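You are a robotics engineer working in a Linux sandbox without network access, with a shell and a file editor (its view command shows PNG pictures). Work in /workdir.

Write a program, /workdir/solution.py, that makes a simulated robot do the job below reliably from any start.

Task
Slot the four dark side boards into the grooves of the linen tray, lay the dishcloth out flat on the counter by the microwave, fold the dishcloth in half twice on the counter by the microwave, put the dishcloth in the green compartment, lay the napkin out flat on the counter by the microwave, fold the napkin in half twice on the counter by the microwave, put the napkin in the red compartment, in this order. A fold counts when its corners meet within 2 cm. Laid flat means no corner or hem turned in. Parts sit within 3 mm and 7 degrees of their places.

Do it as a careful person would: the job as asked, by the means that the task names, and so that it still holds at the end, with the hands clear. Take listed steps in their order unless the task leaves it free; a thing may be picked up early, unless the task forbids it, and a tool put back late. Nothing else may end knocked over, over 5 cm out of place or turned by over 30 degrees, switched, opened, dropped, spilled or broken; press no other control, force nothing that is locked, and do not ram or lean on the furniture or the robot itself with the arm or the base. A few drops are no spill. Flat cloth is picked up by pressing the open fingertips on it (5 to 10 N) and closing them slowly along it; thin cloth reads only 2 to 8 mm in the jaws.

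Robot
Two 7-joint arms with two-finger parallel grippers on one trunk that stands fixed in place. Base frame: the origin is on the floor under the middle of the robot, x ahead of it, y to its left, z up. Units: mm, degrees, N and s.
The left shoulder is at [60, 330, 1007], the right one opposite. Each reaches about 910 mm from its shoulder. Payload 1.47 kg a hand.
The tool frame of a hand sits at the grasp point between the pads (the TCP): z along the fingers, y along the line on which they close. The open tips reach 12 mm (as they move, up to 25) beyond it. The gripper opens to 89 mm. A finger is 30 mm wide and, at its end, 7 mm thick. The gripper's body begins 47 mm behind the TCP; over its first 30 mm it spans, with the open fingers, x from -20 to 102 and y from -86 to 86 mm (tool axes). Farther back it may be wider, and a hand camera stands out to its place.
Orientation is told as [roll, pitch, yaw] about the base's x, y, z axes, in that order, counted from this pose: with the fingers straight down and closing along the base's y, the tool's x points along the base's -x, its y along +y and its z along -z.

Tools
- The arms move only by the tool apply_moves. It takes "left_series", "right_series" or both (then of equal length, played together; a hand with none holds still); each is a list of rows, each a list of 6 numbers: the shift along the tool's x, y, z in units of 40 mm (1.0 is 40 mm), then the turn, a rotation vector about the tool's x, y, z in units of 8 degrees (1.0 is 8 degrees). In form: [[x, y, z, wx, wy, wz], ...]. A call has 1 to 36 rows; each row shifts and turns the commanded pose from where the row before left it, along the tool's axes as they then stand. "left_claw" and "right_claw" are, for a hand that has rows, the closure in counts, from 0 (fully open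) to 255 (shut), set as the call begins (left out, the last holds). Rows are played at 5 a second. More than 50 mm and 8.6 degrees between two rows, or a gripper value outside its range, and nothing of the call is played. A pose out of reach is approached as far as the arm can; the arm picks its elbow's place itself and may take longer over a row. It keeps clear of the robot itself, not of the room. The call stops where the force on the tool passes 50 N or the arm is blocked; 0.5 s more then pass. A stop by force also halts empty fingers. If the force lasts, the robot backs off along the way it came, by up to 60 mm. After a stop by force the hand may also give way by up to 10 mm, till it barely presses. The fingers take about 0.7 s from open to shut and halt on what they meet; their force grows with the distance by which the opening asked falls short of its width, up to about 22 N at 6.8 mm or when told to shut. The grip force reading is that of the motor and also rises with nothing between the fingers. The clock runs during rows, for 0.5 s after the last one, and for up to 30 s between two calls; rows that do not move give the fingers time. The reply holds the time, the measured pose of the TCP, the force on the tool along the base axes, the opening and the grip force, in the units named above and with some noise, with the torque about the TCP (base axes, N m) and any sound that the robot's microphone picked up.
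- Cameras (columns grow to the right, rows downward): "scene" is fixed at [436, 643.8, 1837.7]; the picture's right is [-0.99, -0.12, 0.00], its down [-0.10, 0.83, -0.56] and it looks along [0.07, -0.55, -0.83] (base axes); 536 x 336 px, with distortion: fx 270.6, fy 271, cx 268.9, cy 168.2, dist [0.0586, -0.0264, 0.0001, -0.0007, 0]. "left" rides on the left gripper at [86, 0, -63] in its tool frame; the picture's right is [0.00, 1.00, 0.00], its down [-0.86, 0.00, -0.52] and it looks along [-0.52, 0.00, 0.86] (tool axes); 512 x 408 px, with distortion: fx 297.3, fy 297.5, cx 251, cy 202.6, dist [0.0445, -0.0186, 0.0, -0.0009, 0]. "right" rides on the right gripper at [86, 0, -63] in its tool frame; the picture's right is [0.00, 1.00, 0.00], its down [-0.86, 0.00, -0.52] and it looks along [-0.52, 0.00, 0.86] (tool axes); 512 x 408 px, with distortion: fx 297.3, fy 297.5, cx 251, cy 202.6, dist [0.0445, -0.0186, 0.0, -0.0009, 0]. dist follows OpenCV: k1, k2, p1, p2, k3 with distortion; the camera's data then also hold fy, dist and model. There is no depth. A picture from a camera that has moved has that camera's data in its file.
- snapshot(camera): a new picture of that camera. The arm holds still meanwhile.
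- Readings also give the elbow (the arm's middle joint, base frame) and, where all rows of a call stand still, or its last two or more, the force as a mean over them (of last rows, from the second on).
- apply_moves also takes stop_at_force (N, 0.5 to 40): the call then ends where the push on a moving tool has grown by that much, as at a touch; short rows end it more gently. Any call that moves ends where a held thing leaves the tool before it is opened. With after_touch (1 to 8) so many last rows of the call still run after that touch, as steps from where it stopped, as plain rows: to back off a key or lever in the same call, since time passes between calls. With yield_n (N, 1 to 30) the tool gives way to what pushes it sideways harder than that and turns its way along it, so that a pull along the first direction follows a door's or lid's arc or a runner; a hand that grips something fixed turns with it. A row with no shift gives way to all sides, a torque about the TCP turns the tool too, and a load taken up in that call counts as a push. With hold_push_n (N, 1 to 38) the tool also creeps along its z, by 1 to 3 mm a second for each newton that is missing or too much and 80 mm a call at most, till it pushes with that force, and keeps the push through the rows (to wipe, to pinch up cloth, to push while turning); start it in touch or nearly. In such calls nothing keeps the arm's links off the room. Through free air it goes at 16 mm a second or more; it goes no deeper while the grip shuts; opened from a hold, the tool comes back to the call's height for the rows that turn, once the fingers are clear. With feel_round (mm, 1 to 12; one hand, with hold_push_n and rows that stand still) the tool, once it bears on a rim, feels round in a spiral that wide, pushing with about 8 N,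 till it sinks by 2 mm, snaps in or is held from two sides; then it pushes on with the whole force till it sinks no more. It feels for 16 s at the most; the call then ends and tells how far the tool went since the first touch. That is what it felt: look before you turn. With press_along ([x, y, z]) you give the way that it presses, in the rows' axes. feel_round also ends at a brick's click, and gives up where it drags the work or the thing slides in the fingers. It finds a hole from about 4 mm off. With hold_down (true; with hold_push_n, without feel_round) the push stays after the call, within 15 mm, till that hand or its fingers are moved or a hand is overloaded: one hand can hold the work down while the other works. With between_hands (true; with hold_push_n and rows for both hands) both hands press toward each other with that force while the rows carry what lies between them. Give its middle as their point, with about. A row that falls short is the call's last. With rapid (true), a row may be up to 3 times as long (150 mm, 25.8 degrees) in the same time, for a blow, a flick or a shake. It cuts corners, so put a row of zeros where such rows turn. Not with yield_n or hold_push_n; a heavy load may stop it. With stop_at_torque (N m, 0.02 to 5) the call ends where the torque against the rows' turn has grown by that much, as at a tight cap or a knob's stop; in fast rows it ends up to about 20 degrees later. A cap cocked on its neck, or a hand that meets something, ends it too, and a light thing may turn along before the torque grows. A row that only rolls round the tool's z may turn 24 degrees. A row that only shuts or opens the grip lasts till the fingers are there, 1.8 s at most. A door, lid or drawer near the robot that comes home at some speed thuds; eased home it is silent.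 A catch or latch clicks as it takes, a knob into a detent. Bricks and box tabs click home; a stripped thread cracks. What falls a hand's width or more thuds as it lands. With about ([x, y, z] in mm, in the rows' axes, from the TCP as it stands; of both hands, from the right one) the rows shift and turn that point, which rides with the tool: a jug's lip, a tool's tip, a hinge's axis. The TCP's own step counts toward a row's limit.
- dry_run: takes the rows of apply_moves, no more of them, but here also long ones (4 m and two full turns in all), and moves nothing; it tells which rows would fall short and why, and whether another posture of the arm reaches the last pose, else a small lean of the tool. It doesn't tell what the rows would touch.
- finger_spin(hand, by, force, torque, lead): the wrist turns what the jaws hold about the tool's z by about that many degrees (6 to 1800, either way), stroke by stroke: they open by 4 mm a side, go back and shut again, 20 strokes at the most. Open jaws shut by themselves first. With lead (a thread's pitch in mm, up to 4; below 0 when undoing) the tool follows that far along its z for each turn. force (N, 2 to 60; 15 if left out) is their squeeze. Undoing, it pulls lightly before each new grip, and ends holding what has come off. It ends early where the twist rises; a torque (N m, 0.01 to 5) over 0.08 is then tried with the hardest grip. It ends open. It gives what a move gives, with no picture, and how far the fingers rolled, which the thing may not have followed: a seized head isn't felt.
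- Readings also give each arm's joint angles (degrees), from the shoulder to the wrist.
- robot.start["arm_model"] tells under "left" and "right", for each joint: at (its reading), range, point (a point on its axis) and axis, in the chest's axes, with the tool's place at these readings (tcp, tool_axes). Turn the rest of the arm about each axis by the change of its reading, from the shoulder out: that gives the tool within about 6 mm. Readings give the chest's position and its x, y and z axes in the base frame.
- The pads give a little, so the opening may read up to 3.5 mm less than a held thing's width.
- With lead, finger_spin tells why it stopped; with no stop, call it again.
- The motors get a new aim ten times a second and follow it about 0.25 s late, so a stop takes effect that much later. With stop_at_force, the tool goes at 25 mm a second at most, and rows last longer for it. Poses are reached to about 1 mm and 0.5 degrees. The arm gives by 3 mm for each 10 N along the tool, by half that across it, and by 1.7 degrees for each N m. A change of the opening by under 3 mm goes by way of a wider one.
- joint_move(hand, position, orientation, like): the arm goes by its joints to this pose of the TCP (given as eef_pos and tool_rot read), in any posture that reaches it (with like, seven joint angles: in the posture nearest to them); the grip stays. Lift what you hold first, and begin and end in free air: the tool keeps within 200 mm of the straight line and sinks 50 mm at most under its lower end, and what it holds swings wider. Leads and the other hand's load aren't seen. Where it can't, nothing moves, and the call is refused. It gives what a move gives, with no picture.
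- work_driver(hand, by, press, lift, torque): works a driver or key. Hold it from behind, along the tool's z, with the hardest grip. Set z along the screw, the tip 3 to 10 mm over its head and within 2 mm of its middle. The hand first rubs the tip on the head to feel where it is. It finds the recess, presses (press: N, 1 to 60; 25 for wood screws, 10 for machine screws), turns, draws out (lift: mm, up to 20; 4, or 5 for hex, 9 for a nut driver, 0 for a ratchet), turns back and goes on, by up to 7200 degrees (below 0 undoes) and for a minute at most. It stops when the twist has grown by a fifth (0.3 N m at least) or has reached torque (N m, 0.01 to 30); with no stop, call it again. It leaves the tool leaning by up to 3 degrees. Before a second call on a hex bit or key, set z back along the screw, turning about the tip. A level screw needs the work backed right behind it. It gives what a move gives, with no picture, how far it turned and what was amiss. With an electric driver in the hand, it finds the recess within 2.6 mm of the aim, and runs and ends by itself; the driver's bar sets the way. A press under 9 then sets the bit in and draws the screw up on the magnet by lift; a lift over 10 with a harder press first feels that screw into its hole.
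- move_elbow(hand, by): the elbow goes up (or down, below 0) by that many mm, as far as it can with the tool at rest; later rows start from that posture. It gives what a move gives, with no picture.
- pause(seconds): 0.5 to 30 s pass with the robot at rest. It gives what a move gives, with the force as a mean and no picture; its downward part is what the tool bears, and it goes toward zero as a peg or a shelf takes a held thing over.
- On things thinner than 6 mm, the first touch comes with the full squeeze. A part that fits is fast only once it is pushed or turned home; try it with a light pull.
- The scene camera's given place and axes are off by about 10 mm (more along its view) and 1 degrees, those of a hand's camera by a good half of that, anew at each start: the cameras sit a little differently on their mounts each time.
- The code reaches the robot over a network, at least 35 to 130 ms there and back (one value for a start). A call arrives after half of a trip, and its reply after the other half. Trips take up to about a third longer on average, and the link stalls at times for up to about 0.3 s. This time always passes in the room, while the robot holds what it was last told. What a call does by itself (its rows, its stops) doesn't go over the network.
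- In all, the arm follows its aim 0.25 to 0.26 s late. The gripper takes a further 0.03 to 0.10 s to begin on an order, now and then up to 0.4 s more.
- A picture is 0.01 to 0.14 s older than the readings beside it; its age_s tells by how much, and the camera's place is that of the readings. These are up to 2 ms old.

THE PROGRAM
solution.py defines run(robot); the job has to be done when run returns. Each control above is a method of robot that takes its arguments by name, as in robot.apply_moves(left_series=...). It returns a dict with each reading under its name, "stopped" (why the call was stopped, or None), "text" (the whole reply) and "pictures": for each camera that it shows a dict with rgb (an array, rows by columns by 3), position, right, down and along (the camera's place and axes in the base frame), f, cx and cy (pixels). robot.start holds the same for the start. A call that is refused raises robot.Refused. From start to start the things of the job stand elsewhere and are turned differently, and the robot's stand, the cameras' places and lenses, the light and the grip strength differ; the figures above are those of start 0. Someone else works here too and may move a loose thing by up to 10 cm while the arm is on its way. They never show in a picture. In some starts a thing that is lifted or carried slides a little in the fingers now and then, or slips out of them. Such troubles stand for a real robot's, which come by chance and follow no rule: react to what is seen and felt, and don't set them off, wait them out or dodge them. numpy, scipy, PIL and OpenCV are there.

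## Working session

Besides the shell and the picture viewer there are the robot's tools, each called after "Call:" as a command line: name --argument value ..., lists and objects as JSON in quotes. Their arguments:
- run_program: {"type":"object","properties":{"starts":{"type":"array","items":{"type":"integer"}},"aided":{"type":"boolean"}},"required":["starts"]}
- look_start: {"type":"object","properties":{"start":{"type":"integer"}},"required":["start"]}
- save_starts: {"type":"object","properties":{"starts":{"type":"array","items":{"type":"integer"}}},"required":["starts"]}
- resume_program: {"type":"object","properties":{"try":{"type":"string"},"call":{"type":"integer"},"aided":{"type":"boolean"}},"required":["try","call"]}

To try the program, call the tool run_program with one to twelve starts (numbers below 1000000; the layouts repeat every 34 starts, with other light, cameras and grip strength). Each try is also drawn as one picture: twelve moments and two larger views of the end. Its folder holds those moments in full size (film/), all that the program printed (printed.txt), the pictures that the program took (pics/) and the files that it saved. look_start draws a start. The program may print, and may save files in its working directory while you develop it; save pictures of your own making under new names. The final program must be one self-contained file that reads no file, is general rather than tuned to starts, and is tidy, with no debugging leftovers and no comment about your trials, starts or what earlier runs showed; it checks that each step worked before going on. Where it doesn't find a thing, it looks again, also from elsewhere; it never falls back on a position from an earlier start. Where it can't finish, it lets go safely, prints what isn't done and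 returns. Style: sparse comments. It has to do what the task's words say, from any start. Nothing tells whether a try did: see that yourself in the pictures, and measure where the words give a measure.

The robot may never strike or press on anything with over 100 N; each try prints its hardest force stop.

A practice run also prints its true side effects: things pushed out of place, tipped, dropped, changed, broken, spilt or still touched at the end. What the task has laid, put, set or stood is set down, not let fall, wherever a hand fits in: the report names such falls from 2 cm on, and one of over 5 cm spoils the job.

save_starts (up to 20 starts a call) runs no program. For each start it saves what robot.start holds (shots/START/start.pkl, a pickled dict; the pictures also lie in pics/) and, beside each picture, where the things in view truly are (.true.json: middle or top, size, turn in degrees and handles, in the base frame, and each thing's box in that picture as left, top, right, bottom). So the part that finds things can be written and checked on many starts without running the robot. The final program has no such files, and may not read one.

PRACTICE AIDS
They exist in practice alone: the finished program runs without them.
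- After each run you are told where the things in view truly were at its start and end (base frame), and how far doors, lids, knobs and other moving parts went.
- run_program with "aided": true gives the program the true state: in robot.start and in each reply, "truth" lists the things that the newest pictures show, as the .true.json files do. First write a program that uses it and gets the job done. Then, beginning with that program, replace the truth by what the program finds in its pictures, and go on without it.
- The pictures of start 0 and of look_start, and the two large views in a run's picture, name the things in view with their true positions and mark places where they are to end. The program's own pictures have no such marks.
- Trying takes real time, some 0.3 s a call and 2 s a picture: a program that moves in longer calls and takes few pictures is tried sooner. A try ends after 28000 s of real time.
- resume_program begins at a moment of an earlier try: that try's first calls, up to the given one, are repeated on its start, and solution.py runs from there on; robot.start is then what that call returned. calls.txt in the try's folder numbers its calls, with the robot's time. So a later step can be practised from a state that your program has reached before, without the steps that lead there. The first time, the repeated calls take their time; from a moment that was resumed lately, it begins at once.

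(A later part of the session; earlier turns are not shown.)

```bash
cd /workdir; cat parts/h_fingers.py parts/i_linen.py
```

```text
class Mishap(Exception):
    """A move that went wrong and can be tried again."""


def shortening(gape):
    """How far the fingertips draw back as they open."""
    return 0.00236 * np.maximum(gape - 16, 0) ** 2


class Pinch:
    """A hand's hold on cloth: where the pads meet, the way they close, and how far the hand follows meanwhile."""

    def __init__(self, hand, xy, way, gape, sweep=0.0):
        self.hand, self.xy, self.way, self.gape, self.sweep = hand, xy, way, gape, sweep
        self.yaw = None

    @classmethod
    def of_hem(cls, hand, tip, way, across):
        """Beside the point tip; way is square to the hem and across runs along it."""
        return cls(hand, tip + BITE * way + 9 * across, way, BITE + 11, BITE / 2 + 5)

    def raised(self, rise):
        return pose(self.xy, rise, self.yaw)


class Line:
    """A line of the cloth that both hands hold; at each of its ends, the cloth lies toward that end's body."""

    def __init__(self, pinches, ends, bodies, length=None):
        self.pinches, self.ends, self.bodies = pinches, ends, bodies
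        self.length = length or np.linalg.norm(ends[0] - ends[1])
        self.sense = np.sign(cross(bodies[0] + bodies[1], ends[0] - ends[1]))

    def left(self, way):
        return self.sense * heading(bearing(way) + 90)

    def twist(self, body, way):
        """How far a hand turns till its end lies toward way, without the arms crossing."""
        swing = nearest(bearing(self.left(way)), 90) - nearest(bearing(self.ends[0] - self.ends[1]), 90)
        return nearest(bearing(way) - bearing(body), swing)

    def lifted(self, stages):
        return {p.hand: [shifted(p.raised(rise), along * body) for along, rise in stages]
                for p, body in zip(self.pinches, self.bodies)}

    def swung(self, base, way, low, high):
        """Waypoints that turn the line about its middle on the way to base, so that it stays taut."""
        start, end = self.lifted([(0, low)]), self.paths(base, way, [(0, high)])
        chords = [(p["left"][0] - p["right"][0])[:2] for p in (start, end)]
        paths = {hand: np.linspace(start[hand][0], end[hand][0], 5) for hand in HANDS}
        turned = heading(np.linspace(*(nearest(bearing(chord), 90) for chord in chords), 5)).T
        bulge = turned * np.linspace(*np.linalg.norm(chords, axis=1), 5)[:, None] - np.linspace(*chords, 5)
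        for hand in HANDS:
            paths[hand][:, :2] += SIDE[hand] * bulge / 2
        return paths

    def paths(self, base, way, stages):
        """Waypoints for stages, each the hands' distance from base toward way and their rise."""
        paths = {}
        for p, end, body in zip(self.pinches, self.ends, self.bodies):
            twist = self.twist(body, way)
            aside = (self.length / 2 - abs(cross(body, p.xy - end))) * SIDE[p.hand] * self.left(way)
            paths[p.hand] = [pose(base + along * way + aside, rise, p.yaw + twist) for along, rise in stages]
        return paths


class Clamp:
    """Both hands' flat hold on a hem: for each, how deep it is and how far from the hem's left corner."""

    LEAN, CANTS = 27.0, {"left": 6.0, "right": 20.0}

    def __init__(self, depths, insets):
        self.depths, self.insets = depths, insets

    @classmethod
    def tips(cls, hand, xy, rise, way, lean=LEAN):
        """Fingers that lean toward way, with the wrist swung right to clear the shoulder or the other hand."""
        square = pose(xy, rise, bearing(way) + 270 * SIDE[hand], lean * way)
        cant = Rotation.from_euler("y", SIDE[hand] * cls.CANTS[hand], degrees=True).as_matrix()
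        return pose_of(square[:3], axes(square) @ cant, square[3])

    def paths(self, corner, way, stages):
        """Waypoints for stages, each a shift toward way, a rise and a lean."""
        left = heading(bearing(way) + 90)
        return {hand: [self.tips(hand, corner + (self.depths[hand] + along) * way - self.insets[hand] * left, rise, way, lean)
                       for along, rise, lean in stages] for hand in HANDS}


class Fingers:
    """Works on cloth with poses that give the fingertips' place and their rise over the counter."""

    HULL = np.array([(x, y * share, z) for share in (-1, -0.5, 0, 0.5, 1) for x, y, z in
                     [(-20, 80, -47), (20, 80, -47), (-20, 80, -77), (20, 80, -77), (60, 25, -47), (102, 25, -47),
                      (105, 25, -77), (-40, 40, -105), (-42, 42, -140), (-45, 45, -180), (-15, 40, 0), (15, 40, 0)]])

    def __init__(self, place):
        self.place, self.arms = place, place.arms

    def tcp(self, hand, tips, way=None):
        p = upright = shifted(tips, z=self.place.counter + TIP)
        spare = max(0, int(60 - np.linalg.norm(tips[4:])))
        for _ in range(3):
            p = np.r_[upright[:4], self.arms.reaching(hand, np.r_[p[:4], tips[4:]], way, spare)[4:]]
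            frame = axes(p)
            p = shifted(p, -TIP * frame[:2, 2], 15 * abs(frame[2, 0]) - TIP * (1 + frame[2, 2]))
        return p

    def straddling(self, pinch):
        """The open fingertips' pose, level on both sides of the hem; None if the hand can't get there."""
        hand, tray = pinch.hand, self.place.tray
        tips = shifted(pinch.raised(0), -pinch.sweep * pinch.way)
        p = self.tcp(hand, tips, heading(nearest(pinch.yaw, bearing(self.arms.outward(hand, tips)), 180)))
        hull = p[:3] + self.HULL @ axes(p).T
        room = hull[:, 2] - self.place.counter - BOARD_TOP * (np.abs(tray.local(hull[:, :2])) < TRAY_HALF + 6).all(1)
        return np.r_[tips[:4], p[4:]] if room.min() > 6 and self.arms.span(hand, p) < ARM_SPAN + 3 else None

    def wind(self, pinch, goal, twist):
        """Choose the wrist's turn so that it can twist on the way to goal; returns how awkward that is."""
        strains, square = {}, bearing(pinch.way)
        for skew, turns in itertools.product((0, 20, -20), np.arange(-630, 631, 180)):
            pinch.way, pinch.yaw = heading(square + skew), square + skew + turns
            ends = SIDE[pinch.hand] * np.array([pinch.yaw + turn - bearing(self.arms.outward(pinch.hand, xy))
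                                                for turn, xy in ((0, pinch.xy), (twist, goal))])
            start = self.straddling(pinch) if np.abs(ends - 180).max() < 168 else None
            strains[skew, turns] = (np.inf if start is None else
                                    abs(ends.mean() - 205) + 8 * np.linalg.norm(start[4:]) + 7 * abs(skew))
        skew, turns = min(strains, key=strains.get)
        pinch.way, pinch.yaw = heading(square + skew), square + skew + turns
        return strains[skew, turns]

    def easiest(self, pinches, goal, twist):
        strains = [self.wind(pinch, goal, twist) for pinch in pinches]
        return pinches[np.argmin(strains)] if min(strains) < np.inf else None

    def can_lay(self, line, base, way):
        return all(self.wind(p, base + 115 * SIDE[p.hand] * line.left(way), line.twist(body, way)) < np.inf
                   for p, body in zip(line.pinches, line.bodies))

    def move(self, paths, **options):
        paths = {hand: [self.tcp(hand, p) for p in np.atleast_2d(path)] for hand, path in paths.items()}
        stopped = self.arms.move(paths, **options)
        if stopped:
            raise Mishap(stopped)

    def carry(self, paths, step=20, turn=8, **options):
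        self.move(paths, step=step, turn=turn, **options)
        if not all(map(self.holds, paths)):
            raise Mishap("the cloth slipped out")

    def pinch(self, pinches, press=10):
        """Press both fingertips down, and sweep the cloth up to the inner one with the outer one."""
        arms = self.arms
        for p in pinches:
            outer = p.xy - (p.sweep + p.gape / 2) * p.way
            p.xy = p.xy + p.way * next((d for d in range(30) if self.place.inland(outer + d * p.way) > 4), 0)
        starts = {p.hand: self.straddling(p) for p in pinches}
        if any(p is None for p in starts.values()):
            raise Mishap("out of reach")
        gapes = np.linspace(pinches[0].gape, 0, 5)
        shortened = shortening(gapes)
        self.move({hand: [shifted(p, z=110), shifted(p, z=25)] for hand, p in starts.items()},
                  step=[90, 35], grip=gapes[0], rest=1)
        arms.aim.update({hand: arms.measured(hand) for hand in starts})
        self.move({hand: shifted(p, z=-shortened[0] - 2) for hand, p in starts.items()}, step=8)
        for gape, growth in zip(gapes[1:], -np.diff(shortened)):
            for _ in range(6 if gape == gapes[1] else 2 if gape > 20 else 0):
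                tilts = {p.hand: 1.2 * self.rocks(p) for p in pinches}
                if not any(tilts.values()) and min(arms.force(hand)[2] for hand in starts) > 0.65 * press:
                    break
                arms.move({p.hand: self.bearing_down(p, press, 0, tilts[p.hand]) for p in pinches})
            arms.move({p.hand: shifted(self.bearing_down(p, press, p.sweep / 5, 0), z=growth) for p in pinches}, grip=gape)
        for hand in starts: say(arms, hand, "shut")  #D
        if not all(map(self.holds, starts)):
            raise Mishap("the pinch came up empty")

    def rocks(self, pinch):
        """Whether the inner fingertip bears nearly all of the push."""
        arms, hand = self.arms, pinch.hand
        force = arms.force(hand)
        moment = 1000 * np.array(arms.reading[hand + "_moment"]) - np.cross(TIP * axes(arms.aim[hand])[:, 2], force)
        return force[2] > 3 and cross(moment, pinch.way) > 0.22 * force[2] * (arms.width(hand) + 7)

    def bearing_down(self, pinch, press, sweep, tilt):
        """The hand's next pose: nearer to the wanted push, and with the outer fingertip tilted down."""
        aim = self.arms.aim[pinch.hand]
        rise = (0.25 if sweep else 0.5) * (self.arms.force(pinch.hand)[2] - press) - 0.2 * tilt
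        place = aim[:3] + np.r_[(sweep - np.radians(tilt) * TIP) * pinch.way, rise]
        return pose_of(place, lean_matrix(tilt * pinch.way) @ axes(aim), aim[3])

    def scoop(self, corner, way, overhangs, insets):
        """Lift a hem that overhangs the counter's edge with the lower fingers, and shut the upper ones on it."""
        along, across = heading(Clamp.LEAN - 90), heading(Clamp.LEAN)
        roots = {hand: corner - insets[hand] * heading(bearing(way) + 90) for hand in HANDS}

        def lifting(hand, slope, gape, back=0, up=0):
            lower = overhangs[hand] * heading(180 - slope) + (overhangs[hand] - 4) * along + (-back, up)
            ahead, rise = lower + gape / 2 * across + shortening(gape) * along
            return Clamp.tips(hand, roots[hand] + ahead * way, rise, way)

        def go(*stages, **options):
            self.move({hand: [lifting(hand, *stage) for stage in stages] for hand in HANDS}, **options)

        self.move({hand: shifted(lifting(hand, 0, 76, 0, 170), (0, 50 * SIDE[hand])) for hand in HANDS}, step=70, grip=76)
        go((0, 76, 10, 45), (-30, 76, 18, 5), (-30, 76, 3, 3), step=[45, 15, 12], rest=1)
        watch(self, "under")  #D
        go(*[(slope, 76, 2) for slope in range(-20, 61, 10)])
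        for gape in (48, 28, 12, 0):
            go((90 - Clamp.LEAN, gape), grip=gape)
        watch(self, "shut")  #D
        if not all(map(self.holds, HANDS)):
            go((60, 40, 0, 5), (60, 40, 25, 30), (60, 40, 10, 120), step=30, grip=40)
            raise Mishap("the hem was missed")
        return Clamp({hand: overhangs[hand] - 4 for hand in HANDS}, insets)

    def holds(self, hand):
        return 1 < self.arms.width(hand) < 25

    def let_go(self, hands, opening=OPEN):
        arms = self.arms
        arms.grip(hands, opening, rest=1)
        arms.move({hand: [shifted(arms.aim[hand], z=z) for z in (30, 110)] for hand in hands}, step=[15, 45])


class Linen:
    """Flattens, folds and stows one cloth on the counter to the left of the tray."""

    def __init__(self, place, colour):
        self.place, self.arms, self.colour = place, place.arms, colour
        self.fingers = Fingers(place)
        self.table = place.table
        self.middle = self.table.place(170, 0)
        self.ahead, self.left = heading(self.table.yaw), heading(self.table.yaw + 90)
        self.grid = level_grid(self.table.xy, self.table.yaw, np.arange(-75.0, 545), np.arange(-255.0, 285))
        self.tried, self.laid, self.areas, self.stroked, self.neighbours = [], [], [], set(), []
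        self.side = CLOTH_SIDES[colour]
        self.folds, self.turned = 0, False

    def outlines(self, view, colour):
        return cloth_outlines(view, colour, self.grid, self.place.counter + 2)

    def see(self):
        for x, y in ((120, -70) if self.folds else (225, 0), (355, 55), (185, -85), (185, 125), (335, -85)):
            view = self.place.overlook(self.table.place(x, y))
            outline = next(iter(self.outlines(view, self.colour)), None)
            if outline and outline.whole:
                self.neighbours = [patch for other in CLOTH_SIDES.keys() - {self.colour} for patch in self.outlines(view, other)]
                note(self, outline)  #D
                return outline
        raise Failure("it was not found")

    def spot(self, x, y):
        """A corner of the square where the cloth is to lie; x and y are signs."""
        return self.middle + CLOTH_SIDE / 2 * (x * self.ahead + y * self.left)

    def open_out(self, outline):
        """Do the most promising of the moves that the outline allows."""
        self.areas.append(outline.area / CLOTH_SIDE ** 2)
        self.recall(outline)
        options = sorted(self.options(outline), key=lambda option: -option[0])
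        self.turned, self.stroked = False, set()
        for worth, action, details in options:
            did(action.__name__, worth, details)  #D
            before = self.tried
            self.tried = before[-4:] + [corner.xy for corner in details if isinstance(corner, Corner)]
            if action(*details):
                return
            self.tried = before
        raise Failure("it lies out of reach")

    def recall(self, outline):
        """Trust the corners that still lie where a hand laid them, however they look now."""
        laid, self.laid = self.laid, []
        for xy, score in laid:
            corner = min(outline.corners, key=lambda corner: np.linalg.norm(corner.xy - xy))
            if np.linalg.norm(corner.xy - xy) < 40:
                corner.score = max(corner.score, 0.7 * score)
                self.laid.append((corner.xy, 0.7 * score))
        outline.corners.sort(key=lambda corner: -corner.score)

    def options(self, outline):
        def fresh(corner):
            repeats = sum(np.linalg.norm(corner.xy - xy) < 15 for xy in self.tried)
            crowded = any(patch.depth(corner.xy) > -25 for patch in self.neighbours)
            return (corner.score + 0.05) * 0.3 ** (repeats + 2 * crowded)

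        doubled = self.stuck(4) and self.areas[-1] < 0.7 or any(outline.oblong(self.side / 2, self.side / n) for n in (1, 2))
        if self.turned:
            pair = [outline.corner_at(self.spot(x, -1), x * self.ahead, -self.left) for x in (1, -1)]
            if all(pair):
                yield 9, self.spread, (*pair, -1)
        for corner in outline.corners:
            out = unit(corner.xy - outline.centre) - 0.7 * corner.inward + (self.middle - outline.centre) / 150
            x, y = np.sign(out @ self.ahead - 0.6), np.sign(out @ self.left)
            gain = (self.spot(x, y) - corner.xy) @ unit(x * self.ahead + y * self.left)
            gain = np.clip((gain * (1.5 - min(*corner.runs, 70) / 70) - 20) / 60, 0, 1)
            yield (0.3 if self.stuck(1) else 0.6) * fresh(corner) * gain, self.drag, (corner, x, y)
            yield 0.02 * fresh(corner), self.drag, (corner, -y, x)
            if doubled:
                yield 3 + fresh(corner), self.shake_out, (corner,)
        for right, left in itertools.permutations(outline.corners[:7], 2):
            chord = left.xy - right.xy
            if not (175 < np.linalg.norm(chord) < self.side + 15 and -12 < bearing(chord) - self.table.yaw < 165):
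                continue
            hems = outline.hem(left, right), outline.hem(right, left)
            body = hems[0] - hems[1] if max(hems) > 0.3 else cross(right.inward + left.inward, chord)
            exposed = np.clip(min(left.runs + right.runs) / 40, 0.3, 1)
            worth = min(fresh(left), fresh(right)) * exposed * (0.25 + 1.3 * max(hems)) * (0.7 if body > 0 else 1.2)
            yield worth, self.spread, (left, right, np.sign(body))

    def stuck(self, moves):
        """Whether so many moves have opened the cloth no further."""
        return len(self.areas) > moves and max(self.areas[-moves:]) < max(self.areas[:-moves]) + 0.03

    def drag(self, corner, x, y):
        """Draw one corner low over the counter to its place."""
        out = unit(x * self.ahead + y * self.left)
        twist = np.clip(nearest(bearing(-out) - bearing(corner.inward), 0), -130, 130)
        goal = self.spot(x, y) - 36 * out
        pinch = self.fingers.easiest([Pinch.of_hem("left", corner.xy, *corner.hems(sense)) for sense in (1, -1)], goal, twist)
        if not pinch:
            return False
        self.fingers.pinch([pinch], 9)
        start, end = pinch.raised(0), pose(goal, 16, pinch.yaw + twist)
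        rise = min(55, np.linalg.norm(goal - pinch.xy) / 4)
        self.fingers.carry({"left": [shifted(0.8 * start + 0.2 * end, z=rise), shifted(end, -20 * out, rise / 5), end]}, 30, 14)
        self.fingers.let_go(["left"])
        self.laid.append((self.spot(x, y), corner.score))
        return True

    def shake_out(self, corner):
        """Lift the top layer alone till the rest falls open, and trail it down again."""
        over, goal = self.table.place(60, 30), self.spot(0.9, -0.6)
        pinch = self.fingers.easiest([Pinch("left", corner.xy + 42 * corner.inward, corner.hems(sense)[0], 36)
                                      for sense in (1, -1)], goal, 0)
        if not pinch:
            return False
        self.fingers.pinch([pinch], 5)
        stages = [(pinch.xy, 120), (over, 370), (0.7 * over + 0.3 * goal, 240), (goal, 16)]
        self.fingers.carry({"left": [pose(xy, rise, pinch.yaw) for xy, rise in stages]}, 30)
        self.fingers.let_go(["left"])
        self.areas = []
        return True

    def spread(self, left, right, sign):
        """Hold one side taut, and draw the cloth in over the counter's edge; a near side is only turned to the right."""
        way = self.left if sign > 0 else -self.ahead
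        hems = [corner.hems(sign * SIDE[hand]) for hand, corner in zip(HANDS, (left, right))]
        ends = [left.xy, right.xy]
        line = Line([Pinch.of_hem(hand, end, *ways) for hand, end, ways in zip(HANDS, ends, hems)],
                    ends, [ways[1] for ways in hems], self.side + 4)
        if line.sense != sign or not self.fingers.can_lay(line, self.middle, way):
            return False
        self.fingers.pinch(line.pinches, 8)
        if sign > 0:
            self.fingers.carry(line.swung(self.middle - 20 * way - 50 * self.ahead, way, 80, 260), 30, 12)
            self.fingers.carry(line.paths(self.middle, way, [(-50, 120), (-127, 14)]), 25)
            self.turned = True
        else:
            self.fingers.carry(line.swung(self.middle + 120 * way, way, 80, 290), 30, 12)
            self.fingers.carry(line.paths(self.middle, way, [(205, 285), (205, 280), (205, 210), (90, 180), (-60, 95), (-127, 14)]),
                               [25, 2, 20, 25, 25, 20])
        self.fingers.let_go(HANDS, 26)
        self.laid = [(self.spot(1, -sign), left.score), (self.spot(-sign, -1), right.score)]
        return True

    def smooth(self, outline):
        """Stroke outward over a far corner, where a pinch left its ridge, or over one that is drawn in."""
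        for index, corner in enumerate(outline.full_corners()):
            x, y = np.sign(self.table.local(corner) - self.table.local(outline.centre))
            if index not in self.stroked and (x > 0 or outline.depth(corner) < -10):
                break
        else:
            return False
        self.stroked.add(index)
        out = unit(x * self.ahead + (5 if x > 0 else 1) * y * self.left)
        did("iron", outline.depth(corner), [corner, bearing(out)])  #D
        path = [pose(corner - (10 if x > 0 else 0) * self.ahead + along * out, rise, nearest(bearing(out) + 45, 190, 90))
                for along, rise in ((-72, 60), (-72, 10), (-56, 4.6), (12, 4.6), (16, 50))]
        self.fingers.move({"left": path[:2]}, step=[70, 20], grip=22, rest=1)
        self.arms.aim["left"] = self.arms.measured("left")
        self.fingers.move({"left": path[2:]}, step=[6, 10, 25])
        return True

    def first_fold(self, outline):
        """Pinch up the middles of the side hems, let both halves hang, and trail them down together."""
        near, far = outline.end(self.ahead), outline.end(-self.ahead)[::-1]
        ends = [outline.nearest(a + (self.side / 2 - 4) * unit(b - a)) for a, b in zip(near, far)]
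        across = unit(ends[0] - ends[1])
        body, way = heading(bearing(across) - 90), -self.left
        line = Line([Pinch(hand, end - 18 * SIDE[hand] * across, body, 40) for hand, end in zip(HANDS, ends)], ends, [body] * 2)
        log("  ends", np.array(ends))  #D
        centre = self.table.place(line.length / 2 - 16, -110)
        if abs(nearest(bearing(body) - self.table.yaw, 0)) > 25 or not self.fingers.can_lay(line, centre, way):
            return False
        self.fingers.pinch(line.pinches, 8)
        self.fingers.carry(line.lifted([(0, 60), (0, 165)]), 25)
        self.fingers.carry(line.swung(centre - 160 * way, way, 165, 165), 25, 12)
        self.fingers.carry(line.paths(centre, way, [(-160, 157), (-145, 140), (-45, 112), (5, 80), (40, 40), (55, 15)]),
                           [2] + [18] * 5)
        self.fingers.let_go(HANDS, 45)
        self.part()
        self.folds = 1
        return True

    def press_crease(self, outline):
        """Lay the standing crease over at both ends, which draws the top layer level with the lower one."""
        x, y = self.table.local(outline.points).T
        paths = {}
        for hand, station in (("left", x.max() - 22), ("right", max(x.min() + 22, 17))):
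            crease = y[np.abs(x - station) < 10].min()
            paths[hand] = [pose(self.table.place(station, crease + aside), rise, self.table.yaw + 180 * SIDE[hand])
                           for aside, rise in ((16, 170), (16, 70), (16, 14), (6, 11), (-2, 6), (-5, -0.5))]
        self.fingers.move({"left": paths["left"][0]}, grip=0)
        self.fingers.move(paths, step=[90, 50, 20, 5, 5, 3], grip=0, rest=2)
        for hand in HANDS: say(self.arms, hand, "crease")  #D
        self.fingers.move({hand: shifted(path[-1], z=100) for hand, path in paths.items()}, step=35)
        self.part()

    def part(self):
        arms = self.arms
        across = unit((arms.aim["left"] - arms.aim["right"])[:2])
        arms.move({hand: shifted(arms.aim[hand], 50 * SIDE[hand] * across, 40) for hand in HANDS})
        arms.move({"right": self.place.rest_pose("right")})

    def take_hem(self, outline):
        """Push the folded cloth out over the edge, and grip all layers at both ends of its near hem."""
        for pushes in range(4):
            x, y = self.table.local(outline.points).T
            hem = y[x < max(x.min(), 0) + 25]
            insets = {"left": 21, "right": max(np.ptp(hem) - 21, 119)}
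            overhangs = {}
            for hand, inset in insets.items():
                spine = x[np.abs(hem.max() - inset - y) < 15]
                unseen = self.side / self.folds - 5 * self.folds - spine.max() if spine.min() < -5 else -99
                overhangs[hand] = max(1 - spine.min(), min(unseen, 12 - spine.min()))
                log("  hem", hand, float(hem.max()), float(inset), float(1 - spine.min()), float(unseen))  #D
            if min(overhangs.values()) > (13 if self.folds == 1 else OVERHANG - 7) or pushes == 3:
                overhangs = {hand: np.clip(length, 13, 38) for hand, length in overhangs.items()}
                return self.fingers.scoop(self.table.place(0, hem.max()), self.ahead, overhangs, insets)
            self.push_out(outline, OVERHANG - np.mean(list(overhangs.values())))
            outline = self.see()

    def push_out(self, outline, distance):
        back = np.mean(outline.end(-self.ahead), axis=0)
        start, end = (pose(back + along * self.ahead, 3 - shortening(OPEN), self.table.yaw + 180) for along in (27, 14 - distance))
        self.fingers.move({"left": [shifted(start, z=70), start, end, shifted(end, 8 * self.ahead), shifted(end, 15 * self.ahead, 80)]},
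                          step=[70, 20, 8, 8, 30], grip=OPEN)

    def second_fold(self, clamp):
        """Draw the strip's lower half in over the edge, and bring the held end back over it."""
        corner, way = self.table.place(32, -35), self.ahead
        stages = [(-110, 120, 15), (-165, 225, 0), (-165, 220, 0), (-125, 135, 0), (-20, 95, -6),
                  (self.side - 100, 110, -6), (75, 75, -4)]
        self.fingers.carry(clamp.paths(corner, way, stages), [25, 25, 2, 20, 20, 20, 18], rest=1)
        watch(self.fingers, "trailed")  #D
        patches = self.outlines(self.arms.look("left"), self.colour)
        if patches:
            points = np.concatenate([patch.points for patch in patches])
            left, right = (bounding_corner(points, -way, side * self.left) for side in (1, -1))
            mid(self, "l", left, left - corner); mid(self, "r", right, right - corner); tile(self, patches, [left, right]); keep(self, "mid")  #D
            if np.linalg.norm(left - corner) < 50:
                corner = left
                if abs((left - right) @ way) < 30:
                    way = heading(bearing(left - right) - 90)
        self.fingers.carry(clamp.paths(corner + 2 * self.left, way, [(38, 46, 27), (4, 18, 36)]), 15, rest=1)
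        self.unclamp(way)
        self.folds = 2

    def unclamp(self, way):
        arms = self.arms
        watch(self.fingers, "laid")  #D
        arms.grip(HANDS, 26)
        arms.move({hand: [shifted(arms.aim[hand], -back * way, up) for back, up in ((20, 10), (25, 35), (0, 120))]
                   for hand in HANDS}, step=[8, 12, 40])
        self.part()

    def stow(self, clamp):
        """Carry the folded cloth by all four hems, and trail it down into its compartment."""
        arms, tray = self.arms, self.place.tray
        way = heading(tray.yaw)
        corner = tray.mark(self.colour) - 66 * way + (self.side / 4 - 2) * heading(tray.yaw + 90)
        self.fingers.carry(clamp.paths(arms.aim["left"][:2] + clamp.insets["left"] * self.left, self.ahead, [(40, 190, 0)]))
        stages = np.array([(40, 215, 0), (105, 160, 0), (105, 152, 0), (105, 110, 8), (80, 96, 16), (35, 60, 24), (3, 25, 28)])
        self.fingers.carry(clamp.paths(corner, way, stages + (0, TRAY_FLOOR, 0)), [25, 20, 2] + [15] * 4)
        self.unclamp(way)

    def recover(self):
        """Lay down whatever is still held, and clear the hands."""
        arms = self.arms
        arms.aim = {hand: arms.measured(hand) for hand in HANDS}
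        holding = [hand for hand in HANDS if self.fingers.holds(hand) and arms.aim[hand][2] > self.place.counter + 75]
        idle = [hand for hand in HANDS if hand not in holding and arms.aim[hand][2] < self.place.counter + 200]
        if idle:
            self.fingers.let_go(idle, 70)
        if len(holding) == 1:
            arms.move({OTHER[holding[0]]: self.place.rest_pose(OTHER[holding[0]])}, step=45)
        if holding:
            shift = self.spot(-0.6, -0.2) - np.mean([arms.aim[hand][:2] for hand in holding], axis=0)
            arms.move({hand: [pose(arms.aim[hand][:2] + shift + along * self.ahead, self.place.counter + rise, arms.aim[hand][3], arms.aim[hand][4:])
                              for along, rise in ((60, 220), (0, 50))] for hand in holding}, step=25)
            self.fingers.let_go(holding, 70)
        self.part()

    def put_away(self):
        for _ in range(20):
            outline = self.see()
            if self.folds and not outline.oblong(self.side / 2, self.side / self.folds):
                self.folds, self.areas = 0, []
            try:
                if self.folds == 2:
                    self.place.relocate_tray("right", 1)
                    self.stow(self.take_hem(outline))
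                    return
                if self.folds == 1:
                    self.press_crease(outline)
                    self.second_fold(self.take_hem(self.see()))
                elif not (outline.square(self.side, 26) and self.smooth(outline)
                          or outline.square(self.side, 15) and self.first_fold(outline)):
                    self.open_out(outline)
            except Mishap as mishap:
                log("MISHAP", mishap)  #D
                self.recover()
        raise Failure("it could not be laid flat and folded")
```

```bash
cd /workdir; cat parts/b_tray.py parts/d_clothsee.py parts/e_counter.py parts/f_survey.py
```

```text
def sharp_edge(view, points, normals, reach):
    """Slide pixels along their normals to where the colour is halfway between its two sides."""
    offsets = np.linspace(-reach, reach, 21)
    taps = (points[:, None] + offsets[:, None] * normals[:, None]).astype(np.float32)
    profile = cv2.remap(view.rgb.astype(np.float32), taps, None, cv2.INTER_LINEAR)
    inner, outer = profile[:, :2].mean(1, keepdims=True), profile[:, -2:].mean(1, keepdims=True)
    share = ((profile - inner) * (outer - inner)).sum(2) / (((outer - inner) ** 2).sum(2) + 1e-6)
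    beyond = np.clip(2 * share - 0.5, 0, 1).sum(1)
    return points + normals * ((len(offsets) / 2 - beyond) * (offsets[1] - offsets[0]))[:, None]


def disc_outlines(view):
    """Outlines of the round green and red marks that lie on light wood."""
    red, blue = view.tints()
    wood = (red > 0.05) & (red < 0.55) & (blue < -0.18)
    found = {"green": [], "red": []}
    for colour, level in (("green", -0.12 - red), ("red", red - 0.66), ("red", red - 0.42)):
        fine = cv2.resize(level, None, fx=3, fy=3, interpolation=cv2.INTER_LINEAR) > 0
        for contour in cv2.findContours(fine.astype(np.uint8), cv2.RETR_LIST, cv2.CHAIN_APPROX_NONE)[0]:
            if len(contour) < 40:
                continue
            outline = (contour[:, 0] - 1) / 3.0
            centre, size, angle = cv2.fitEllipse(outline.astype(np.float32))
            if not min(size) > max(3, 0.3 * max(size)):
                continue
            frame = np.array([heading(angle), heading(angle + 90)])
            roundness = np.abs(np.linalg.norm(2 * (outline - centre) @ frame.T / size, axis=1) - 1).max()
            spokes = heading(np.arange(0, 360, 10)).T * size / 2 @ frame
            ring = np.rint(centre + spokes * (1.05 + 7 / min(size))).astype(int)
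            inside = (ring >= 0).all() and (ring < red.shape[::-1]).all()
            if roundness < 0.02 + 3 / min(size) and inside and wood[ring[:, 1], ring[:, 0]].mean() > 0.7:
                normals = spokes / np.linalg.norm(spokes, axis=1, keepdims=True)
                found[colour].append(sharp_edge(view, centre + spokes, normals, min(4, min(size) / 3)))
    return found


def locate_marks(view):
    """Rough places of the two marks from one picture, by their known size and spacing."""
    found = disc_outlines(view)
    for outlines in itertools.product(found["green"], found["red"]):
        rims = [view.on_level(outline, view.origin[2] - 1) - view.origin[:2] for outline in outlines]
        circles = [cv2.minEnclosingCircle((1000 * rim).astype(np.float32)) for rim in rims]
        centres = np.array([centre for centre, _ in circles]) / 1000
        drop = DISC_GAP / np.linalg.norm(centres[1] - centres[0])
        if all(abs(radius / 1000 * drop / DISC_RADIUS - 1) < 0.25 for _, radius in circles):
            return view.origin + drop * np.c_[centres, [-1, -1]]
    return None


class Frame:
    """A level frame."""

    def __init__(self, x, y, z, yaw):
        self.xy, self.z, self.yaw = np.array([x, y]), z, yaw

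    def place(self, x, y):
        return self.xy + x * heading(self.yaw) + y * heading(self.yaw + 90)

    def local(self, xy):
        return (xy - self.xy) @ np.array([heading(self.yaw), heading(self.yaw + 90)]).T


class Tray(Frame):
    """The tray's frame: midway between the marks, y toward the red one, z on its floor."""

    @classmethod
    def from_marks(cls, marks):
        return cls(*marks.mean(0), bearing(marks[1] - marks[0]) - 90)

    def mark(self, colour):
        return self.place(0, DISC_GAP / 2 * (1 if colour == "red" else -1))

    def sightings(self, view):
        """The marks that the picture shows about where they are expected."""
        seen = {}
        for colour, outlines in disc_outlines(view).items():
            for outline in outlines:
                rim = view.on_level(outline, self.z)
                radius = np.linalg.norm(rim - rim.mean(0), axis=1).mean()
                if np.linalg.norm(rim.mean(0) - self.mark(colour)) < 120 and abs(radius - DISC_RADIUS) < 8:
                    seen[colour] = (view.picture, colour, outline)
        return list(seen.values())


def fit_tray(sightings, tray, mount, free_mount):
    """Fit the tray, and with free_mount the camera's mount and the tray's height, to the marks' outlines."""
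    def unpack(v):
        return Tray(v[0], v[1], v[5] if free_mount else tray.z, v[2]), (v[6:] if free_mount else mount)

    def misfit(v):
        guess, seat = unpack(v)
        errors = [seat * [0.1, 0.1, 0.1, 1, 1, 1], [0.05 * (guess.yaw - tray.yaw)]]
        for picture, colour, outline in sightings:
            rim = View(picture, seat).on_level(outline, guess.z)
            errors.append(np.linalg.norm(rim - guess.mark(colour), axis=1) - v[3 + (colour == "red")])
        return np.concatenate(errors)

    first = [*tray.xy, tray.yaw, DISC_RADIUS, DISC_RADIUS] + ([tray.z, *mount] if free_mount else [])
    fit = least_squares(misfit, first)
    return (*unpack(fit.x), np.sqrt(np.mean(fit.fun[7:] ** 2)))


def disc(radius):
    return cv2.getStructuringElement(cv2.MORPH_ELLIPSE, (2 * radius + 1, 2 * radius + 1))


def cross(a, b):
    return a[..., 0] * b[..., 1] - a[..., 1] * b[..., 0]


def bounding_corner(points, out, aside):
    """Where the outermost hems meet at the corner that lies toward out and aside."""
    near = points[np.linalg.norm(points - points[np.argmax(points @ (out + aside / 2))], axis=1) < 22]
    return (near @ out).max() * out + (near @ aside).max() * aside


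class Corner:
    """A point of a cloth's outline, with the hems that leave it and how much it looks like a true corner."""

    def __init__(self, outline, index):
        self.index = index
        lines, self.runs = [], []
        for way in (1, -1):
            hem = outline[(index + way * np.arange(5, 400)) % len(outline)]
            middle = hem[:22].mean(0)
            along = np.linalg.svd(hem[:22] - middle)[2][0]
            along *= np.sign(along @ (middle - outline[index]))
            stray = np.abs(cross(along, hem - middle)) - 0.1 * np.arange(len(hem))
            lines.append((middle, along))
            self.runs.append(5 + np.argmax(stray > 1.5))
        (a, self.ahead), (b, self.behind) = lines
        self.angle = (bearing(self.behind) - bearing(self.ahead)) % 360
        self.inward = heading(bearing(self.ahead) + self.angle / 2)
        slant = cross(self.ahead, self.behind)
        self.xy = a + self.ahead * cross(b - a, self.behind) / slant if slant > 0.5 else outline[index]
        self.blunt = np.linalg.norm(outline - self.xy, axis=1).min()
        self.score = (np.exp(-((self.angle - 88) / 22) ** 2 - (self.blunt / 5) ** 2)
                      * np.sqrt(np.prod(np.minimum(self.runs, 70)) / 70 ** 2))

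    def hems(self, sense):
        """The way of its hem that runs counter-clockwise (sense 1) or clockwise, and the way from that hem inward."""
        along = bearing(self.inward) - sense * np.clip(self.angle / 2, 25, 45)
        return heading(along), heading(along + 90 * sense)


class Outline:
    """A cloth's silhouette on the counter, counter-clockwise in steps of about a millimetre."""

    def __init__(self, points, whole):
        self.points, self.whole = points, whole
        self.polygon = points.astype(np.float32)
        moments = cv2.moments(self.polygon)
        self.area = moments["m00"]
        self.centre = np.array([moments["m10"], moments["m01"]]) / self.area
        ahead, behind = np.roll(points, -16, 0) - points, np.roll(points, 16, 0) - points
        angle = (bearing(behind.T) - bearing(ahead.T)) % 360
        tips = np.flatnonzero((angle < 150) & (angle == ndimage.minimum_filter1d(angle, 25, mode="wrap")))
        self.corners = sorted((Corner(points, i) for i in tips), key=lambda corner: -corner.score)

    def hem(self, first, second):
        """How much the outline from one corner to the next looks like one whole side of the cloth."""
        count = (second.index - first.index) % len(self.points)
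        steps = np.diff(np.roll(self.points, -first.index, 0)[5:max(count - 5, 40):12], axis=0)
        kink = np.abs(nearest(np.diff(bearing(steps.T)), 0)).max()
        return np.exp(-((count - CLOTH_SIDE + 14) / 30) ** 2 - (kink / 60) ** 4)

    def corner_at(self, xy, out, aside):
        """The corner that was laid at xy with its hems square to out and aside; None if it doesn't show."""
        corner = min(self.corners, key=lambda corner: np.linalg.norm(self.points[corner.index] - xy))
        near = self.points[np.linalg.norm(self.points - self.points[corner.index], axis=1) < 22]
        if np.linalg.norm(self.points[corner.index] - xy) > 30:
            return None
        corner.xy, corner.inward, corner.angle = bounding_corner(near, out, aside), -unit(out + aside), 90
        return corner

    def frame(self):
        """The corners of the smallest rectangle around it, counter-clockwise."""
        box = cv2.boxPoints(cv2.minAreaRect(self.polygon)).astype(float)
        return box[np.argsort(bearing((box - self.centre).T))]

    def tips(self, body=(1, 0)):
        """The outermost point toward each corner of its frame, beginning with the side opposite body."""
        box = self.frame()
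        box = np.roll(box, -np.argmin((box + np.roll(box, -1, 0)) @ body), 0)
        ways = [unit(box[i] - box[i - 1]) + unit(box[i] - box[i - 3]) for i in range(4)]
        return np.array([self.points[np.argmax(self.points @ way)] for way in ways])

    def end(self, body):
        """The left and the right corner of the side opposite body."""
        tips = self.tips(body)
        way = unit(tips[2] + tips[3] - tips[0] - tips[1])
        return [bounding_corner(self.points, -way, heading(bearing(way) + turn)) for turn in (90, -90)]

    def full_corners(self):
        """Where the corners would be if each side ran on as straight as its middle."""
        tips, lines = self.tips(), []
        for a, b in zip(np.roll(tips, 1, 0), tips):
            middle = self.points[np.linalg.norm(self.points - self.nearest((a + b) / 2), axis=1) < 75]
            lines.append((middle.mean(0), np.linalg.svd(middle - middle.mean(0), full_matrices=False)[2][0]))
        return [a + u * cross(b - a, v) / cross(u, v) for (a, u), (b, v) in zip(lines, lines[1:] + lines[:1])]

    def square(self, side, slack):
        """Whether it is the open cloth, with no corner or hem drawn in by more than slack."""
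        tips = self.tips()
        diagonals = np.linalg.norm(tips[:2] - tips[2:], axis=1) / np.sqrt(2)
        if min(np.sqrt(self.area), *diagonals + 8) < side - 8 - slack:
            return False
        dent = max(cv2.pointPolygonTest(tips.astype(np.float32), tuple(point), True) for point in self.points)
        if slack > 20: log("  flat?", round(np.sqrt(self.area)), diagonals.round(), "dent", round(dent), [round(-self.depth(c)) for c in self.full_corners()])  #D
        return dent < 8 + slack and min(map(self.depth, self.full_corners())) > -slack

    def oblong(self, width, length):
        """Whether it is about that rectangle, of whose length some may hang out of sight."""
        sides = np.sort(cv2.minAreaRect(self.polygon)[1])
        if self.area > 0.8 * sides.prod(): log("  folded?", sides.round(), self.area / sides.prod())  #D
        return self.area > 0.85 * sides.prod() and any(
            abs(a - width) < 25 and -50 < b - length < 25 for a, b in (sides, sides[::-1]))

    def nearest(self, xy):
        return self.points[np.argmin(np.linalg.norm(self.points - xy, axis=1))]

    def depth(self, xy):
        return cv2.pointPolygonTest(self.polygon, (float(xy[0]), float(xy[1])), True)


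def cloth_dye(view, colour):
    """Positive where the picture has the cloth's colour."""
    red, blue = view.tints()
    dye = np.minimum(-0.2 - red, -0.08 - blue) if colour == "green" else np.minimum(red - 0.5, blue + 0.25)
    dye[view.rgb.max(2) < 30] = -1
    return dye


def cloth_outlines(view, colour, grid, z):
    """Patches of the cloth's colour with its white stripes filled in, the largest first."""
    mask = (view.sample(cloth_dye(view, colour), grid, z, -1) > 0).astype(np.uint8)
    mask = cv2.morphologyEx(cv2.morphologyEx(mask, cv2.MORPH_OPEN, disc(1)), cv2.MORPH_CLOSE, disc(9))
    outlines = []
    for contour in cv2.findContours(mask, cv2.RETR_EXTERNAL, cv2.CHAIN_APPROX_NONE)[0]:
        if cv2.contourArea(contour) < 2000:
            continue
        points = ndimage.gaussian_filter1d(grid[contour[:, 0, 1], contour[:, 0, 0]], 1, axis=0, mode="wrap")
        if cross(points, np.roll(points, -1, 0)).sum() < 0:
            points = points[::-1]
        walked = np.r_[0, np.cumsum(np.linalg.norm(np.diff(points, axis=0), axis=1))]
        points = np.array([np.interp(np.arange(walked[-1]), walked, axis) for axis in points.T]).T
        pixels = view.project(np.c_[points, np.full(len(points), z)])
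        outlines.append(Outline(points, (pixels > 3).all() and (pixels < np.array(view.rgb.shape[1::-1]) - 4).all()))
    return sorted(outlines, key=lambda outline: -outline.area)


def counter_edge(view, z, origin, yaw, depths, stations):
    """A point and the inward bearing of the straight edge where the light counter begins, going toward yaw."""
    light = np.log(view.rgb.astype(np.float32).mean(2) + 10)
    cloth = np.maximum(cloth_dye(view, "green"), cloth_dye(view, "red")) > 0
    light[cv2.dilate(cv2.erode(cloth.astype(np.uint8), disc(1)), disc(6)) > 0] = np.nan
    edges = []
    for turn in yaw + np.arange(-15.0, 15.1):
        strip = view.sample(light, level_grid(origin, turn, depths, stations), z, np.nan)
        step = np.nan_to_num(np.tanh(2 * (strip[4:] - strip[:-4]))).mean(1)
        edges.append((step.max(), origin + depths[step.argmax() + 2] * heading(turn), turn))
    strength, point, turn = max(edges, key=lambda edge: edge[0])
    log("  edge", float(strength), point, turn)  #D
    return (point, turn) if strength > 0.2 else None


class Workplace:
    """The arms, and what has been measured of the tray and the counter."""

    def __init__(self, robot):
        self.arms = Arms(robot)
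        self.tray = None
        self.counter = None
        self.table = None
        self.left_edge = None

    def rest_pose(self, hand):
        shoulder = self.arms.shoulder[hand]
        return pose(shoulder[:2] + [400, 60 * SIDE[hand]], shoulder[2] + 170, 180 * SIDE[hand])

    def survey(self):
        """Find the tray, and calibrate each hand's camera on its marks."""
        arms = self.arms
        for camera in ("scene", "left", "right"):
            marks = locate_marks(View(arms.robot.start["pictures"][camera]))
            if marks is not None:
                self.tray = Tray.from_marks(marks)
        arms.move({hand: self.rest_pose(hand) for hand in HANDS})
        if self.tray is None:
            self.tray = Tray.from_marks(self.search_tray("right"))
        self.calibrate("left")
        floor = self.tray.z
        arms.move({"left": self.rest_pose("left")})
        self.calibrate("right")
        self.counter = (floor + self.tray.z) / 2 - TRAY_FLOOR

    def search_tray(self, hand):
        arms = self.arms
        for x, y in itertools.product((450, 520), (180, 300, 60)):
            place = arms.shoulder[hand] + [x, -y * SIDE[hand], 260]
            arms.move({hand: arms.reaching(hand, pose(place, place[2], 180 * SIDE[hand], (20, 0)))})
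            marks = locate_marks(arms.look(hand))
            if marks is not None:
                return marks
        raise Failure("the linen tray was not found")

    def calibrate(self, hand):
        arms = self.arms
        stations = [(400, 180, 30, 0.0, -0.2), (330, 100, 15, 0.0, 0.05), (330, 150, 10, 0.3, -0.2),
                    (200, 180, 25, 0.0, -0.05), (320, 200, 0, -0.3, -0.25), (330, 255, 15, 0.0, 0.05)]
        for _ in range(3):
            sightings = []
            for distance, yaw, lean, right, down in stations:
                middle = np.r_[self.tray.xy, self.tray.z]
                lean = lean * arms.outward(hand, middle)
                arms.move({hand: arms.viewpoint(hand, middle, distance, yaw * SIDE[hand], lean, right, down)}, rest=1)
                sightings += self.tray.sightings(arms.look(hand))
            if len(sightings) >= 8:
                tray, mount, misfit = fit_tray(sightings, self.tray, np.zeros(6), True)
                log("calib", hand, len(sightings), tray.xy, tray.z, tray.yaw, mount, misfit)  #D
                if misfit < 0.5:
                    self.tray, arms.mount[hand] = tray, mount
                    return
            self.tray = Tray.from_marks(self.search_tray(hand))
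        raise Failure("the %s camera could not be calibrated" % hand)

    def relocate_tray(self, hand, bare_marks=2):
        arms, tray = self.arms, self.tray
        for shift in (0, 0, 40, -40):
            target = np.r_[tray.place(0, shift), tray.z]
            above = arms.viewpoint(hand, target, 260, 180 * SIDE[hand] + tray.yaw, 20 * heading(tray.yaw))
            arms.move({hand: above}, step=45, turn=14, rest=1)
            sightings = tray.sightings(arms.look(hand))
            if len(sightings) >= bare_marks:
                self.tray = fit_tray(sightings, tray, arms.mount[hand], False)[0]
                log("tray", self.tray.xy, self.tray.yaw)  #D
                return
            tray = Tray.from_marks(self.search_tray(hand))
            tray.z = self.tray.z
        raise Failure("the linen tray was lost")

    def overlook(self, xy):
        """A picture of the counter around xy, with the right hand out of the way."""
        above = self.arms.viewpoint("left", np.r_[xy, self.counter], 470, 180, (22, 0))
        self.arms.move({"left": above, "right": self.rest_pose("right")}, grip=OPEN, rest=1)
        for hand in HANDS:
            self.arms.untwist(hand)
        return self.arms.look("left")

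    def find_table(self):
        """The frame of the free counter: on its front edge, midway between the tray and its left edge."""
        tray = self.tray
        for x, y in ((80, 420), (0, 500), (-40, 350)):
            view = self.overlook(tray.place(x, y))
            front = counter_edge(view, self.counter, tray.place(0, y), tray.yaw,
                                 np.arange(-300.0, -20), np.arange(-150.0, 150, 2))
            side = front and counter_edge(view, self.counter, front[0], front[1] - 90,
                                          np.arange(y - 800.0, y - 500), np.arange(60.0, 260, 2))
            if side:
                left = heading(front[1] + 90)
                self.left_edge = ((side[0] - tray.xy) @ left - TRAY_HALF[1]) / 2 + 9
                self.table = Frame(*(side[0] - self.left_edge * left), self.counter, front[1])
                return
        raise Failure("the counter's edges were not found")

    def inland(self, xy):
        """How far a place is from the counter's nearest edge."""
        x, y = self.table.local(xy)
        return min(x, self.left_edge - y)

    def tray_offset(self, view):
        """How far the marks in this picture lie from where they are expected; None if unseen."""
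        gaps = []
        for _, colour, outline in self.tray.sightings(view):
            rim = view.on_level(outline, self.tray.z) - self.tray.mark(colour)
            gaps.append(np.linalg.lstsq(np.c_[2 * rim, np.ones(len(rim))], (rim ** 2).sum(1), rcond=None)[0][:2])
        return np.mean(gaps, axis=0) if gaps else None
```

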